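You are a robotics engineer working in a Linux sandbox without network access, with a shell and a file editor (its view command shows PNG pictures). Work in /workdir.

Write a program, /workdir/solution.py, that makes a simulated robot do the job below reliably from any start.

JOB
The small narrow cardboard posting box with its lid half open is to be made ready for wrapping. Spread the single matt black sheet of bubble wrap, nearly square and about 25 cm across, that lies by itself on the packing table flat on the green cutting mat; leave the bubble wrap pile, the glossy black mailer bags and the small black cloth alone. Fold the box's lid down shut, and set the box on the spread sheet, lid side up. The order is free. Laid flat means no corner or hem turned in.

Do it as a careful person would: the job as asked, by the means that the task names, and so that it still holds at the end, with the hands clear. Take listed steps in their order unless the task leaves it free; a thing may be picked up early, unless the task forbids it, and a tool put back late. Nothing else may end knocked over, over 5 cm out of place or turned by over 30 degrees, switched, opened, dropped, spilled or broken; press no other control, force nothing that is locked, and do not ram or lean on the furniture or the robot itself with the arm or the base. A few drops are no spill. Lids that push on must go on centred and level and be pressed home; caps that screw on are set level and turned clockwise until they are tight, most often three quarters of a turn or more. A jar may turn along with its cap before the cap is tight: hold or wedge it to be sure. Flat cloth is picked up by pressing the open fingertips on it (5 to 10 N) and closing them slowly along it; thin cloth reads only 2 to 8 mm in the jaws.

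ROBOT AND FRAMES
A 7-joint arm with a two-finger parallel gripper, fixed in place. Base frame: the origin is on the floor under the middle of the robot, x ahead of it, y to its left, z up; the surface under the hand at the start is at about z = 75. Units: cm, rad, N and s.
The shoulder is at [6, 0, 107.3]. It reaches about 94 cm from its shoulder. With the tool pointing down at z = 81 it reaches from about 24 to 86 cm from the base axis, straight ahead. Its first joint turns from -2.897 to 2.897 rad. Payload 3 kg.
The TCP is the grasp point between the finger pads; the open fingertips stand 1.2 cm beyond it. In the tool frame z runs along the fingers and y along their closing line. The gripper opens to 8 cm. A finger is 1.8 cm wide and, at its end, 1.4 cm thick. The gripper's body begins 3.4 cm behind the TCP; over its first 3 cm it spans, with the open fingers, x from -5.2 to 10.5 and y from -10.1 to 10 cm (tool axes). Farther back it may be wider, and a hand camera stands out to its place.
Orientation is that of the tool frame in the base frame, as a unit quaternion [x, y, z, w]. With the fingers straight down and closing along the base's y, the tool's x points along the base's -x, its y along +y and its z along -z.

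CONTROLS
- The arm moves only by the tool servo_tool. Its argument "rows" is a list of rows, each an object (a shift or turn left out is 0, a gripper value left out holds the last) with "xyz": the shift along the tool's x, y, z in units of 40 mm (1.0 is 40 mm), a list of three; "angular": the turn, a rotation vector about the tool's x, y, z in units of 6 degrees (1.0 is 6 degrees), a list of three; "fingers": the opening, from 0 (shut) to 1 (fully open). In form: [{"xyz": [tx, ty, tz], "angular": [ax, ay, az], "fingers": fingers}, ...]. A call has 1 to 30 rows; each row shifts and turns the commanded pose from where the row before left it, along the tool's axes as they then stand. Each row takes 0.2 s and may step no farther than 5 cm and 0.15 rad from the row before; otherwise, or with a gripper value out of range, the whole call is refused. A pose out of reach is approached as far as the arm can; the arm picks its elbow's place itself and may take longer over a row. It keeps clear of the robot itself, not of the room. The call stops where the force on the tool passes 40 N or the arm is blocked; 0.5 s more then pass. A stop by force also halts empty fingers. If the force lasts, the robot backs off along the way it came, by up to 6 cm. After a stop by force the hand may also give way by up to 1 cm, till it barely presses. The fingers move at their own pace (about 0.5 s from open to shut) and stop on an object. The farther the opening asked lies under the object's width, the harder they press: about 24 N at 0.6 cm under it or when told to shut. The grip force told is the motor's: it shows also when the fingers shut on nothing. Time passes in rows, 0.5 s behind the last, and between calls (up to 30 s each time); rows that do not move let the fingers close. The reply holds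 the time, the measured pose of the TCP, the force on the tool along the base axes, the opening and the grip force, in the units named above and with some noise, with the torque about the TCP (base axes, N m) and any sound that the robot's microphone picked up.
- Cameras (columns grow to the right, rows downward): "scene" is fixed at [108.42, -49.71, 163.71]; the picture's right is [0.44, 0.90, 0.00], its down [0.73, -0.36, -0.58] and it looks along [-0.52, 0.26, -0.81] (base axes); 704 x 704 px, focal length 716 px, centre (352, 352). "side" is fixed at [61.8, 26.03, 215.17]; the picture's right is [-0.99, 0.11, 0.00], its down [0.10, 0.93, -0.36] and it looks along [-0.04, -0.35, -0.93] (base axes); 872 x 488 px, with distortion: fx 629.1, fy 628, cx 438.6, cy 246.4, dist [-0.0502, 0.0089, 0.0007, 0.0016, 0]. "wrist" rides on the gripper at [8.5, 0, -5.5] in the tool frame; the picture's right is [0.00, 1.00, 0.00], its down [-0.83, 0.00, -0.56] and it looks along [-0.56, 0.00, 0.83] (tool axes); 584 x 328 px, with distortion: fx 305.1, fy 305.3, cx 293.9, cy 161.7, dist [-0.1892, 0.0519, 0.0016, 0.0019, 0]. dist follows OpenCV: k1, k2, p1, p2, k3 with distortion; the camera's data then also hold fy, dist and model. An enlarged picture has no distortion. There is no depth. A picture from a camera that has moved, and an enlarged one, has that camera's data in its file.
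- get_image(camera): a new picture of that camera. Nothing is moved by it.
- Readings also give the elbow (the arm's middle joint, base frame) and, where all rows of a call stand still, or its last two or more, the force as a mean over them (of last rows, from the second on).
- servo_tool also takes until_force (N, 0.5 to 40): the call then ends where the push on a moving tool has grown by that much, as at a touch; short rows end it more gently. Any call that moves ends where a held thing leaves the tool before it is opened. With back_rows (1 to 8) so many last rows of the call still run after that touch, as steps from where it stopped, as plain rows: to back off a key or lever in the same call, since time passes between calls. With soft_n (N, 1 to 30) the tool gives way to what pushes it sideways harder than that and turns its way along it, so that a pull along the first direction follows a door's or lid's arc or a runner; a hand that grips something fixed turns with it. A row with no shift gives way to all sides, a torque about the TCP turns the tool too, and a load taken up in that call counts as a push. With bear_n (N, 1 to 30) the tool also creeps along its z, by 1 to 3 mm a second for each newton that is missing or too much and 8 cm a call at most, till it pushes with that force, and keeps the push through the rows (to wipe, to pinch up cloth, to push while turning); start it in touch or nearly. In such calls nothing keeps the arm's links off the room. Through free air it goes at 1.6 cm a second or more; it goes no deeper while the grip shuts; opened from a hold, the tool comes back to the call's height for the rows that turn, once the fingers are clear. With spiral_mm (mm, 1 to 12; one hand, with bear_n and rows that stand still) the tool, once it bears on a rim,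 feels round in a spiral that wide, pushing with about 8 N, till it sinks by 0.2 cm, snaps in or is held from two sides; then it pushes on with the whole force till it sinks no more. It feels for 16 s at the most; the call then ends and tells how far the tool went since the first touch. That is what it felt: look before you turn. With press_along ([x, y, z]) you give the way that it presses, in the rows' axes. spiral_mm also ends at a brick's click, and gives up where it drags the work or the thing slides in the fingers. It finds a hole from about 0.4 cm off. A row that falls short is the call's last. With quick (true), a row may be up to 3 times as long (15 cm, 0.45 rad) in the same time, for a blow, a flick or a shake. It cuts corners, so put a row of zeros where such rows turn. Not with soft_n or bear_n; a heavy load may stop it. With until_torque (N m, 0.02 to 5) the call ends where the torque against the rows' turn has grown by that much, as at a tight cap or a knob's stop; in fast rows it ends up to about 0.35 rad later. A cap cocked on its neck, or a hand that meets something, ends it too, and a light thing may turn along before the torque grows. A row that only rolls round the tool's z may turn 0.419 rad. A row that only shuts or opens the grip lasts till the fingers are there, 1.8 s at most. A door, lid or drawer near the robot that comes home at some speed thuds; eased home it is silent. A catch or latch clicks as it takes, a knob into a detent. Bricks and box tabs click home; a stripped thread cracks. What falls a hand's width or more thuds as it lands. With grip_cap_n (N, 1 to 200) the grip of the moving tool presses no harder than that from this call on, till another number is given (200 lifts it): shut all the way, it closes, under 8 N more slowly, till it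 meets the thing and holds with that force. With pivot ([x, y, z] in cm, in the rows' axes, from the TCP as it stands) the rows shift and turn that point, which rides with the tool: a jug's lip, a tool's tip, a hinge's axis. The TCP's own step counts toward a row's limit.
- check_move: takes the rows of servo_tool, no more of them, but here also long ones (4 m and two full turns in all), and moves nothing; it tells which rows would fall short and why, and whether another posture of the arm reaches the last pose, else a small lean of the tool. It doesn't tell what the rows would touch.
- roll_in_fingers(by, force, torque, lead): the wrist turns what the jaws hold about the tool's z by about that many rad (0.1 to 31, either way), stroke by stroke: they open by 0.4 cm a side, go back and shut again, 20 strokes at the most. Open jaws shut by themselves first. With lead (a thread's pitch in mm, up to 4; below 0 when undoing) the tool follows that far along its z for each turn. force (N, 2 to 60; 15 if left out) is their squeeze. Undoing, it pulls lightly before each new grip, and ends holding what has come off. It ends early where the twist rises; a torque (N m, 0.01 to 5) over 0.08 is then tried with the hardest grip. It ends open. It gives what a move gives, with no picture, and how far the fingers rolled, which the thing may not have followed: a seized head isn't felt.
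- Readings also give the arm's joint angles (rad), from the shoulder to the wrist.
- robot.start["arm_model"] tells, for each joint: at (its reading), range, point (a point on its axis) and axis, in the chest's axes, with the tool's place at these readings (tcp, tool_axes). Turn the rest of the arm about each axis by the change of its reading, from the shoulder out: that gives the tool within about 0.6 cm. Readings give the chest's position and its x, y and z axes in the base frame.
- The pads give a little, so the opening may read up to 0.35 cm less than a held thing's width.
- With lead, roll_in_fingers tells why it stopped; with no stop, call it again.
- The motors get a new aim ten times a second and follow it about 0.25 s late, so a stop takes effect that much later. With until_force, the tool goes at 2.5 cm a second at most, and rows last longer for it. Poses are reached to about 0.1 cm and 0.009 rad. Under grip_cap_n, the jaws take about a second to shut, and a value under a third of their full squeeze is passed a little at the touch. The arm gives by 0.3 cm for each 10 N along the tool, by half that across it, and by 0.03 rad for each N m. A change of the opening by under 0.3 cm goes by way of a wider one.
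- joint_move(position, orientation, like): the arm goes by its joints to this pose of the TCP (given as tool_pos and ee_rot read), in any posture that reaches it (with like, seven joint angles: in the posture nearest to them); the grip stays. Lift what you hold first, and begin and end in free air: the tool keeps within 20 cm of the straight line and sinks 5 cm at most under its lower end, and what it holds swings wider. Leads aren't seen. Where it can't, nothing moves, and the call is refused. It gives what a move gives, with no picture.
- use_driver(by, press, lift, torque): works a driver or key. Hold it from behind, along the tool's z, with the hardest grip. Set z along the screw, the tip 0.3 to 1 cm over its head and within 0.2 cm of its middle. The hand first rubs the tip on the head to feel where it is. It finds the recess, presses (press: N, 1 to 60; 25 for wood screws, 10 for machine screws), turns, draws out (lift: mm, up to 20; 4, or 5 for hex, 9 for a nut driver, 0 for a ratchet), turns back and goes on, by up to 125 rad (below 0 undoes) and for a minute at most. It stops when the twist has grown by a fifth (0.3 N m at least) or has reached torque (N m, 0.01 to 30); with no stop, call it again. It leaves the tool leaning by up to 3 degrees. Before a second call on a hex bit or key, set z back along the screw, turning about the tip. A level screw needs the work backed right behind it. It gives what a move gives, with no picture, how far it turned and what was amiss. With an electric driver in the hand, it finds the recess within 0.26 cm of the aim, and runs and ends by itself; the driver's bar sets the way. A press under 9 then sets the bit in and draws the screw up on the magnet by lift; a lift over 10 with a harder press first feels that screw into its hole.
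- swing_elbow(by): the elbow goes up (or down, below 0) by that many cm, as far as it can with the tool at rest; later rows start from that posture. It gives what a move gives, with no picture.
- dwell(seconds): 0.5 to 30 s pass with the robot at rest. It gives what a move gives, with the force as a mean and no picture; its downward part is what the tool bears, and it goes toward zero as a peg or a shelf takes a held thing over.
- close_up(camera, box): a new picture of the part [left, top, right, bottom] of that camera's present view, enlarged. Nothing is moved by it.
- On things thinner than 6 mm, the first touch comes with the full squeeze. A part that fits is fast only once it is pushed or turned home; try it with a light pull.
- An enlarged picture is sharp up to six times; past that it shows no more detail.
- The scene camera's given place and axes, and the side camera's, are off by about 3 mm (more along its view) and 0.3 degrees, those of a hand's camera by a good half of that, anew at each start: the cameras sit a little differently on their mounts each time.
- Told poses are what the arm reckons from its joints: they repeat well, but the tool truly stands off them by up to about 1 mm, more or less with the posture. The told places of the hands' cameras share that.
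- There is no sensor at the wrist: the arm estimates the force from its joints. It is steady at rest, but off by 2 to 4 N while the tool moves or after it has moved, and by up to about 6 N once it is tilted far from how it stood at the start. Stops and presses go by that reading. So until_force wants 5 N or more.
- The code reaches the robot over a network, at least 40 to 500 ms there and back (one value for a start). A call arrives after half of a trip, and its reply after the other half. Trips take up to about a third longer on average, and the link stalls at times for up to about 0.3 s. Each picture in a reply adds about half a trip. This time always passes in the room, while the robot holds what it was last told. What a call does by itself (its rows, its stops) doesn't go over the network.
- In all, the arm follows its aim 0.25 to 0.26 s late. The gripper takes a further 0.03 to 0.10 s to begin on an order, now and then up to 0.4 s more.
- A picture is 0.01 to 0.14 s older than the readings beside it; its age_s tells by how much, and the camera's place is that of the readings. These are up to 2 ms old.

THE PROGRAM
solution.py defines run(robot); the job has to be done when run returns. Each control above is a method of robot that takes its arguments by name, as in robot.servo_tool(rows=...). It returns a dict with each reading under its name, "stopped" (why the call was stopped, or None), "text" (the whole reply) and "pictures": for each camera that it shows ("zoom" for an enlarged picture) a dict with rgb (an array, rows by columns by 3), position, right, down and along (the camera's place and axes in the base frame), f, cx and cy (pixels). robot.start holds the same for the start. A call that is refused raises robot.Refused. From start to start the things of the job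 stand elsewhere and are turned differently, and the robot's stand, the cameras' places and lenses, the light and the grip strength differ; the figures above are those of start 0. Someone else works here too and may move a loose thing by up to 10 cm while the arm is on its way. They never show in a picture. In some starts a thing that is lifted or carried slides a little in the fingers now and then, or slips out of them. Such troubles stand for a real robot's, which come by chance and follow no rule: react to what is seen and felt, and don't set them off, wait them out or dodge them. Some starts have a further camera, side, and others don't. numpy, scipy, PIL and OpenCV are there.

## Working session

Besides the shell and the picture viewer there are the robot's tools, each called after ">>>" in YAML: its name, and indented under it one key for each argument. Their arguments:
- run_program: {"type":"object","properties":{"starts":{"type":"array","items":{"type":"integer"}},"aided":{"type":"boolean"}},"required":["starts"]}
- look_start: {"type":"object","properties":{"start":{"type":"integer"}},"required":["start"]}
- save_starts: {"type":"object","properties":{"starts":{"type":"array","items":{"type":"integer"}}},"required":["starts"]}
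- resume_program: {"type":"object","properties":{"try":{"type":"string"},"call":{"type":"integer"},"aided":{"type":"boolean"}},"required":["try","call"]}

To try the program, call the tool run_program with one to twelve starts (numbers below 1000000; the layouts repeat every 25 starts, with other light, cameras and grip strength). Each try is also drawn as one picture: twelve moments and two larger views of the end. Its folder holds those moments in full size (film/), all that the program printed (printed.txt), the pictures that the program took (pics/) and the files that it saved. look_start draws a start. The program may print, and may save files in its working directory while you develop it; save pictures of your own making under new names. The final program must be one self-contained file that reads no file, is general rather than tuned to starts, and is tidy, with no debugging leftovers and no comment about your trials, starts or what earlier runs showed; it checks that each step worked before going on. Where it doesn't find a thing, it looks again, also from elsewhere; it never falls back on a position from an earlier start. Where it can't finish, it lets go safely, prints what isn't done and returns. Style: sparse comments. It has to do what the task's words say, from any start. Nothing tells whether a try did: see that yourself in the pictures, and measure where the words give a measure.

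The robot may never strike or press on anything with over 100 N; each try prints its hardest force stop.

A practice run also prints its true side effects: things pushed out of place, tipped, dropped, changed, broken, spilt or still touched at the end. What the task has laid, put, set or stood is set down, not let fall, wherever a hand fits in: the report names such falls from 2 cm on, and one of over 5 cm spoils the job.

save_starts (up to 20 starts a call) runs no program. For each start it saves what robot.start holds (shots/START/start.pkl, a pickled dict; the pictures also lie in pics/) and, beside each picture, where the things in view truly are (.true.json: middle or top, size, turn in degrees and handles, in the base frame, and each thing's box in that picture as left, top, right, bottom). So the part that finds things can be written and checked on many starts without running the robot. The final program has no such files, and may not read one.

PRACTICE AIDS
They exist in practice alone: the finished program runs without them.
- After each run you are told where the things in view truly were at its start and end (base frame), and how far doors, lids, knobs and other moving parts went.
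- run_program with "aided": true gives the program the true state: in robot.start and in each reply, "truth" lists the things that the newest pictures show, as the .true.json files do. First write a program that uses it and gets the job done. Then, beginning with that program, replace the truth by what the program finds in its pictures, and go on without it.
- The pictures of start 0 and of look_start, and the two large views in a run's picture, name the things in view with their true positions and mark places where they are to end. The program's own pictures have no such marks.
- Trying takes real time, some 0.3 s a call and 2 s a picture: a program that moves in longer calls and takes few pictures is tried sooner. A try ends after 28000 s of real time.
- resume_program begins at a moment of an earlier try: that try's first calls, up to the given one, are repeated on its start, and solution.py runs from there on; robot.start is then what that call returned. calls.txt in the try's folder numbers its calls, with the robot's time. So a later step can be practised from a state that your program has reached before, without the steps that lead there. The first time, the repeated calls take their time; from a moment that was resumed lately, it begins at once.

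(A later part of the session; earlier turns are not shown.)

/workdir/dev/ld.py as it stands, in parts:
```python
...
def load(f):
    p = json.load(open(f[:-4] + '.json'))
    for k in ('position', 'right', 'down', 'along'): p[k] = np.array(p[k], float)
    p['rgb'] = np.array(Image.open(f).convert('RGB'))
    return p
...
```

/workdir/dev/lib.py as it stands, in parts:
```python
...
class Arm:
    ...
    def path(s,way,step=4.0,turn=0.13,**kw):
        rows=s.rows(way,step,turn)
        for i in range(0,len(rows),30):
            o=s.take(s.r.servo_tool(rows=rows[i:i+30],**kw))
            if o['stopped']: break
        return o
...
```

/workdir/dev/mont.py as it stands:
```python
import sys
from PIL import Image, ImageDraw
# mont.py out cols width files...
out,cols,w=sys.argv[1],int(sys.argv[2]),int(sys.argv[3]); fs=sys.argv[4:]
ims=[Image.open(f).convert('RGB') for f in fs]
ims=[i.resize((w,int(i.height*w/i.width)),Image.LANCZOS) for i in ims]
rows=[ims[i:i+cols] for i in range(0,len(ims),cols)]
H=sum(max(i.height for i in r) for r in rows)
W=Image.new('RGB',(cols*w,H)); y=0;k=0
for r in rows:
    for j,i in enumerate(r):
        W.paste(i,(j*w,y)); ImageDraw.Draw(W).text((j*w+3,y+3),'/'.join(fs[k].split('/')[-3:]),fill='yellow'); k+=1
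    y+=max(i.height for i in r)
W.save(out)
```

```bash
cd /workdir && cat dev/t10.py; cat dev/ld.py; for s in 200 201 202 203 204 205 206 207 208 209 210 211; do echo "$s calls $(wc -l < runs/040_start$s/calls.txt) printed $(wc -c < runs/040_start$s/printed.txt)"; done
python - <<'E'
import json,glob,os
for s in range(200,212):
    fs=sorted(glob.glob(f'runs/040_start{s}/pics/*_wrist.json'))
    out=[]
    for f in fs:
        d=json.load(open(f))
        p=d.get('position')
        out.append(f"{os.path.basename(f)[:3]}:{p[2]-75:.1f}")
    print(s,' '.join(out))
E
```

```text
# in-hand pictures of a run with the tan layer: python dev/t10.py runDir [greyRun]
import sys
exec(open('dev/vis.py').read()); exec(open('dev/ld.py').read())
d=sys.argv[1]; g=table_colour([load(f) for f in wrist(sys.argv[-1])[:2]])
P=[p for p in map(load,wrist(d)) if p['position'][2]<87]
ims=[]
for p in P[-8:]:
    v=View(p,fingers(p,6.1),g); ims+=[p['rgb'],np.repeat((v.layers['tan']*255).astype(np.uint8)[...,None],3,2)]
while len(ims)%4: ims.append(0*ims[0])
Image.fromarray(np.vstack([np.hstack(ims[i:i+4]) for i in range(0,len(ims),4)])).resize((1168,41*len(ims))).save('pics/m.png')
import json, glob, numpy as np
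from PIL import Image
def load(f):
    p = json.load(open(f[:-4] + '.json'))
    for k in ('position', 'right', 'down', 'along'): p[k] = np.array(p[k], float)
    p['rgb'] = np.array(Image.open(f).convert('RGB'))
    return p
def fingers(p, gap=8.0):
    y = p['right'] / np.linalg.norm(p['right']); x = -0.83 * p['down'] - 0.56 * p['along']; x /= np.linalg.norm(x); z = np.cross(x, y)
    R = np.column_stack([x, y, z]); pos = p['position'] - R @ np.array([8.5, 0, -5.5])
    f = np.array([[a, gap / 2 + b, c] for a in (-1.15, 1.15) for b, c in ((-0.3, 1.3), (1.4, 1.3), (-0.3, -3.4), (2.6, -3.4))])
    return [pos + f * [1, s, 1] @ R.T for s in (-1, 1)]
def wrist(d):
    return [f for f in sorted(glob.glob(d + '/pics/*_wrist.png'), key=lambda f: int(f.split('/')[-1].split('_')[0])) if '/000_' not in f]
200 calls 103 printed 0
201 calls 109 printed 0
202 calls 109 printed 0
203 calls 103 printed 0
204 calls 109 printed 0
205 calls 101 printed 0
206 calls 127 printed 0
207 calls 125 printed 0
208 calls 111 printed 0
209 calls 109 printed 0
210 calls 125 printed 0
211 calls 109 printed 0
200 000:37.2 002:46.0 005:45.8 007:24.0 010:29.9 012:29.8 015:15.2 025:24.0 034:24.0 036:29.8 038:30.0 041:38.1 043:20.9 063:38.0 065:24.0 067:29.9 070:29.9 072:13.4 076:7.4 078:11.4 081:11.4 083:11.3 085:11.4 087:11.3 089:11.3 092:11.3 094:11.4 100:24.0 102:28.0 105:29.8 107:23.9 109:28.2 112:29.8 119:23.9 121:27.9 123:30.0 126:38.0
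201 000:39.2 002:46.0 005:45.9 007:24.0 010:30.0 012:30.0 015:15.0 025:23.8 034:24.0 036:30.0 038:29.9 041:37.9 043:21.0 062:38.0 072:38.0 075:24.0 077:30.0 079:29.8 082:13.5 086:7.4 088:11.3 090:11.4 092:11.3 095:11.3 097:11.4 099:11.3 101:11.4 107:24.0 109:28.5 112:30.0 114:24.0 116:28.5 119:29.9 126:24.1 128:28.5 130:30.0 133:38.0
202 000:34.4 002:46.0 004:45.7 007:23.9 009:29.9 011:29.9 014:15.1 024:24.0 032:24.1 035:30.0 037:29.9 040:37.8 042:21.0 062:37.9 072:38.0 075:23.9 077:29.9 079:29.9 082:13.4 085:7.5 088:11.3 090:11.3 092:11.3 094:11.3 096:11.4 099:11.3 101:11.4 107:23.9 109:29.4 111:30.0 114:24.0 116:29.3 118:29.9 125:24.1 128:29.3 130:30.0 132:38.0
203 000:30.9 002:46.0 005:45.8 007:24.0 010:29.9 012:29.9 015:15.2 025:24.0 034:24.0 036:30.0 039:29.9 041:38.0 044:21.0 063:38.1 066:24.0 068:29.9 070:29.9 073:13.4 077:7.4 079:11.3 081:11.3 084:11.4 086:11.3 088:11.3 090:11.3 093:11.4 095:11.4 101:23.9 103:28.7 106:30.0 108:23.9 110:28.5 113:30.0 120:24.0 122:28.4 125:30.0 127:37.8
204 000:29.2 002:46.0 005:45.7 007:23.8 010:30.0 012:29.8 015:15.1 025:23.9 034:24.0 036:30.1 038:29.9 041:38.0 043:21.0 062:38.0 073:38.0 075:23.8 077:30.1 080:29.9 082:13.3 086:7.3 088:11.3 091:11.4 093:11.3 095:11.4 097:11.3 100:11.4 102:11.3 108:24.0 110:29.1 112:30.0 115:23.7 117:29.0 119:29.9 126:23.9 129:29.1 131:29.8 133:37.9
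205 000:32.3 002:46.0 004:46.0 007:24.0 009:29.9 012:29.9 014:15.2 024:24.0 033:24.0 036:29.9 038:30.0 041:38.0 043:21.0 063:38.1 065:24.0 067:30.0 070:29.9 072:13.4 076:7.5 078:11.4 081:11.3 083:11.4 085:11.4 087:11.3 090:11.4 092:11.4 098:24.1 100:28.1 102:30.0 105:24.0 107:28.0 109:30.0 116:24.0 119:27.9 121:29.8 123:38.0
206 000:32.7 002:46.0 004:45.9 007:23.9 009:30.0 011:29.9 014:15.0 024:23.9 033:24.0 035:29.9 037:29.8 040:37.9 042:21.0 061:37.9 071:38.1 074:24.0 076:29.9 078:30.0 081:13.5 085:7.6 090:24.0 093:30.0 095:30.0 098:13.4 101:7.4 104:11.4 106:11.4 108:11.3 110:11.4 112:11.4 115:11.4 117:11.3 119:11.5 121:11.3 127:23.9 129:28.6 132:30.0 134:23.9 136:28.4 138:30.0 145:24.0 148:28.5 150:30.0 152:37.9
207 000:34.2 002:46.0 004:45.6 007:24.0 009:29.9 011:29.8 014:15.2 024:23.9 032:24.0 035:30.0 037:29.9 040:37.8 042:21.1 061:38.0 072:38.0 074:24.0 076:29.9 079:29.9 081:13.5 085:7.4 091:24.0 093:30.0 096:30.0 098:13.4 102:7.4 104:11.4 106:11.4 108:11.4 110:11.3 113:11.4 115:11.3 117:11.4 119:11.3 125:23.9 127:28.6 130:30.0 132:23.8 134:28.4 136:29.9 143:24.0 146:28.5 148:29.9 150:38.0
208 000:34.8 002:46.0 004:46.0 007:23.9 009:29.9 011:29.9 014:15.1 024:23.9 032:24.0 035:30.0 037:29.9 040:37.9 042:21.0 061:38.0 071:37.9 074:24.0 076:30.0 078:30.0 081:13.4 085:7.4 087:11.4 089:11.4 091:11.3 093:11.3 096:11.4 098:11.4 100:11.3 102:11.3 108:23.9 110:28.8 113:29.9 115:23.9 117:28.7 120:29.9 127:24.0 129:28.7 131:30.0 134:37.9
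209 000:39.2 002:45.9 004:46.0 007:23.8 009:30.0 011:29.8 014:15.0 023:23.9 032:24.0 035:30.0 037:29.9 040:38.2 042:21.0 062:38.0 072:38.0 075:24.0 077:30.0 079:29.9 082:13.4 086:7.5 088:11.4 090:11.4 092:11.4 095:11.4 097:11.4 099:11.4 101:11.3 107:24.0 109:28.4 112:30.0 114:23.8 116:28.3 118:29.9 126:24.0 128:28.2 130:30.0 133:37.9
210 000:29.4 002:46.0 005:45.9 007:23.9 010:30.0 012:29.8 015:15.0 025:24.0 034:24.0 036:30.0 039:29.9 041:38.1 044:21.0 064:38.0 074:38.1 077:23.8 079:30.0 081:29.9 084:13.4 088:7.5 094:24.0 096:30.0 098:29.9 101:13.4 104:7.4 107:11.4 109:11.3 111:11.3 113:11.3 115:11.4 118:11.3 120:11.4 122:11.3 128:24.0 130:28.4 133:29.9 135:23.9 137:28.4 139:30.0 147:24.0 149:28.3 151:30.0 154:38.0
211 000:32.7 002:46.0 004:45.6 007:24.0 009:29.9 011:29.9 014:15.0 024:24.0 032:24.0 035:29.9 037:29.9 040:38.0 042:21.0 061:37.9 071:38.0 074:24.1 076:29.9 078:29.9 081:13.3 085:7.6 087:11.4 089:11.4 091:11.4 093:11.3 096:11.4 098:11.3 100:11.3 106:24.0 108:28.7 111:29.9 113:23.9 115:28.5 118:29.9 125:24.0 127:28.6 129:30.0 132:37.9
```

View /workdir/runs/040_start206/film.png

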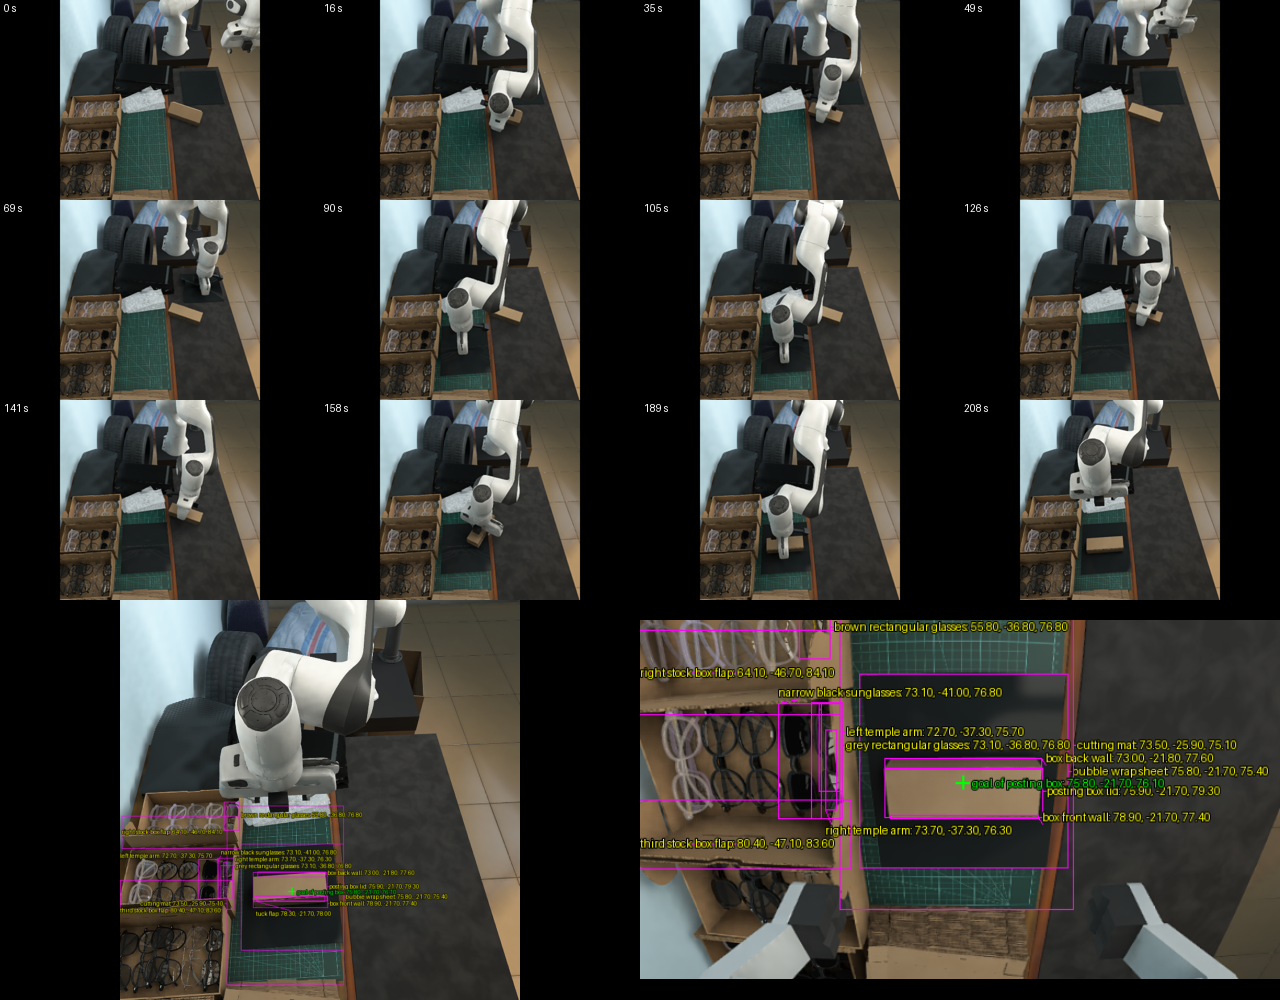

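```bash
cd /workdir && cat runs/040_start206/pics/085_wrist.json; echo; for s in 206 207 210; do echo == $s; sed -n 64,84p runs/040_start$s/calls.txt | tr '\n' ';'; echo; done
python dev/mont.py pics/slips.png 4 400 runs/040_start206/pics/074_wrist.png runs/040_start206/pics/085_wrist.png runs/040_start206/pics/090_wrist.png runs/040_start206/pics/104_wrist.png runs/040_start207/pics/074_wrist.png runs/040_start207/pics/085_wrist.png runs/040_start207/pics/091_wrist.png runs/040_start207/pics/104_wrist.png runs/040_start210/pics/077_wrist.png runs/040_start210/pics/088_wrist.png runs/040_start210/pics/094_wrist.png runs/040_start210/pics/107_wrist.png
python dev/mont.py pics/ends.png 3 560 $(for s in 200 201 202 203 204 205 206 207 208 209 210 211; do ls runs/040_start$s/pics/*_wrist.png | sort | tail -1; done)
```

```text
{"position": [56.04, -8.3, 82.57], "right": [-0.9014, 0.433, 0.003], "down": [0.3599, 0.7456, 0.5608], "along": [0.2405, 0.5067, -0.8279], "f": 305.1, "cx": 293.9, "cy": 161.7, "fy": 305.3, "dist": [-0.1892, 0.0519, 0.0016, 0.0019, 0], "model": "radial", "age_s": 0.099}
== 206
64 119.7 s servo_tool;65 119.8 s get_image;66 122.9 s servo_tool;67 126.1 s servo_tool;68 126.2 s get_image;69 128.6 s servo_tool;70 130.1 s servo_tool;71 131.7 s servo_tool;72 132.7 s servo_tool;73 132.8 s get_image;74 134.5 s servo_tool;75 134.7 s get_image;76 136.9 s servo_tool;77 137.0 s get_image;78 140.6 s servo_tool;79 140.7 s get_image;80 143.8 s servo_tool;81 147.0 s servo_tool;82 147.1 s get_image;83 148.7 s servo_tool;84 148.8 s get_image;
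== 207
64 118.1 s servo_tool;65 118.3 s get_image;66 121.5 s servo_tool;67 124.8 s servo_tool;68 125.0 s get_image;69 127.4 s servo_tool;70 128.8 s servo_tool;71 130.5 s servo_tool;72 131.6 s servo_tool;73 131.8 s get_image;74 133.5 s servo_tool;75 133.6 s get_image;76 135.8 s servo_tool;77 135.9 s get_image;78 139.3 s servo_tool;79 139.5 s get_image;80 142.7 s servo_tool;81 145.8 s servo_tool;82 146.0 s get_image;83 147.6 s servo_tool;84 147.8 s get_image;
== 210
64 128.0 s servo_tool;65 128.3 s get_image;66 131.8 s servo_tool;67 135.0 s servo_tool;68 135.3 s get_image;69 137.8 s servo_tool;70 139.5 s servo_tool;71 141.3 s servo_tool;72 142.6 s servo_tool;73 142.9 s get_image;74 144.9 s servo_tool;75 145.3 s get_image;76 147.8 s servo_tool;77 148.2 s get_image;78 152.2 s servo_tool;79 152.5 s get_image;80 156.0 s servo_tool;81 159.5 s servo_tool;82 159.8 s get_image;83 161.7 s servo_tool;84 162.0 s get_image;
```

View /workdir/pics/slips.png

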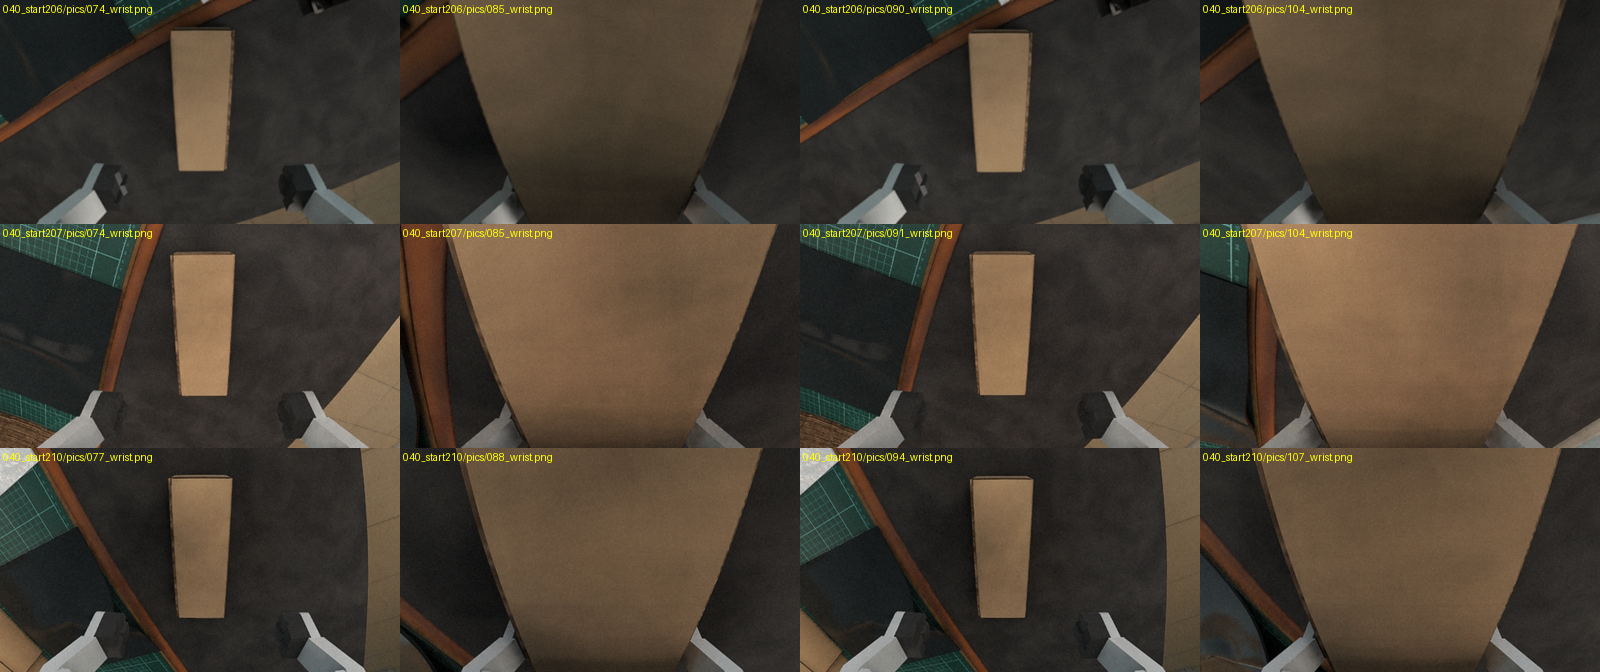

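View /workdir/pics/ends.png

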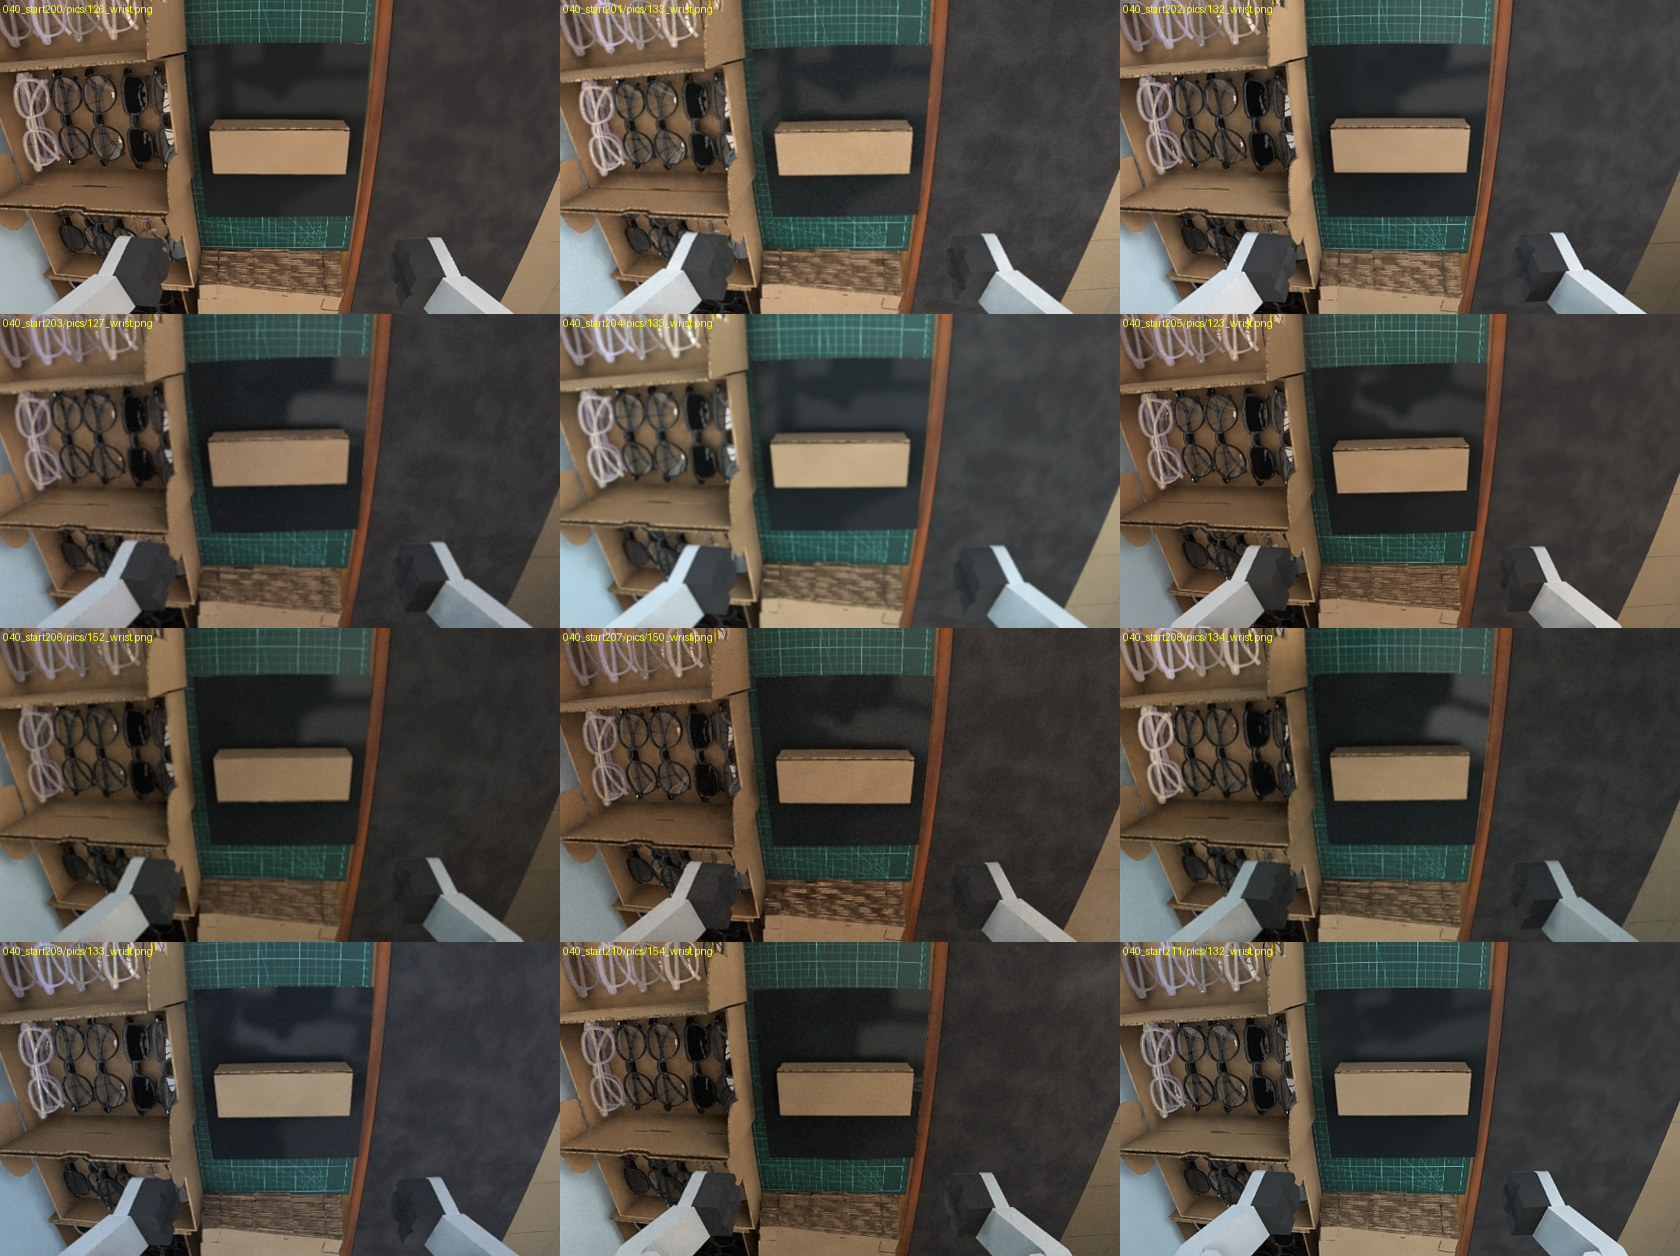

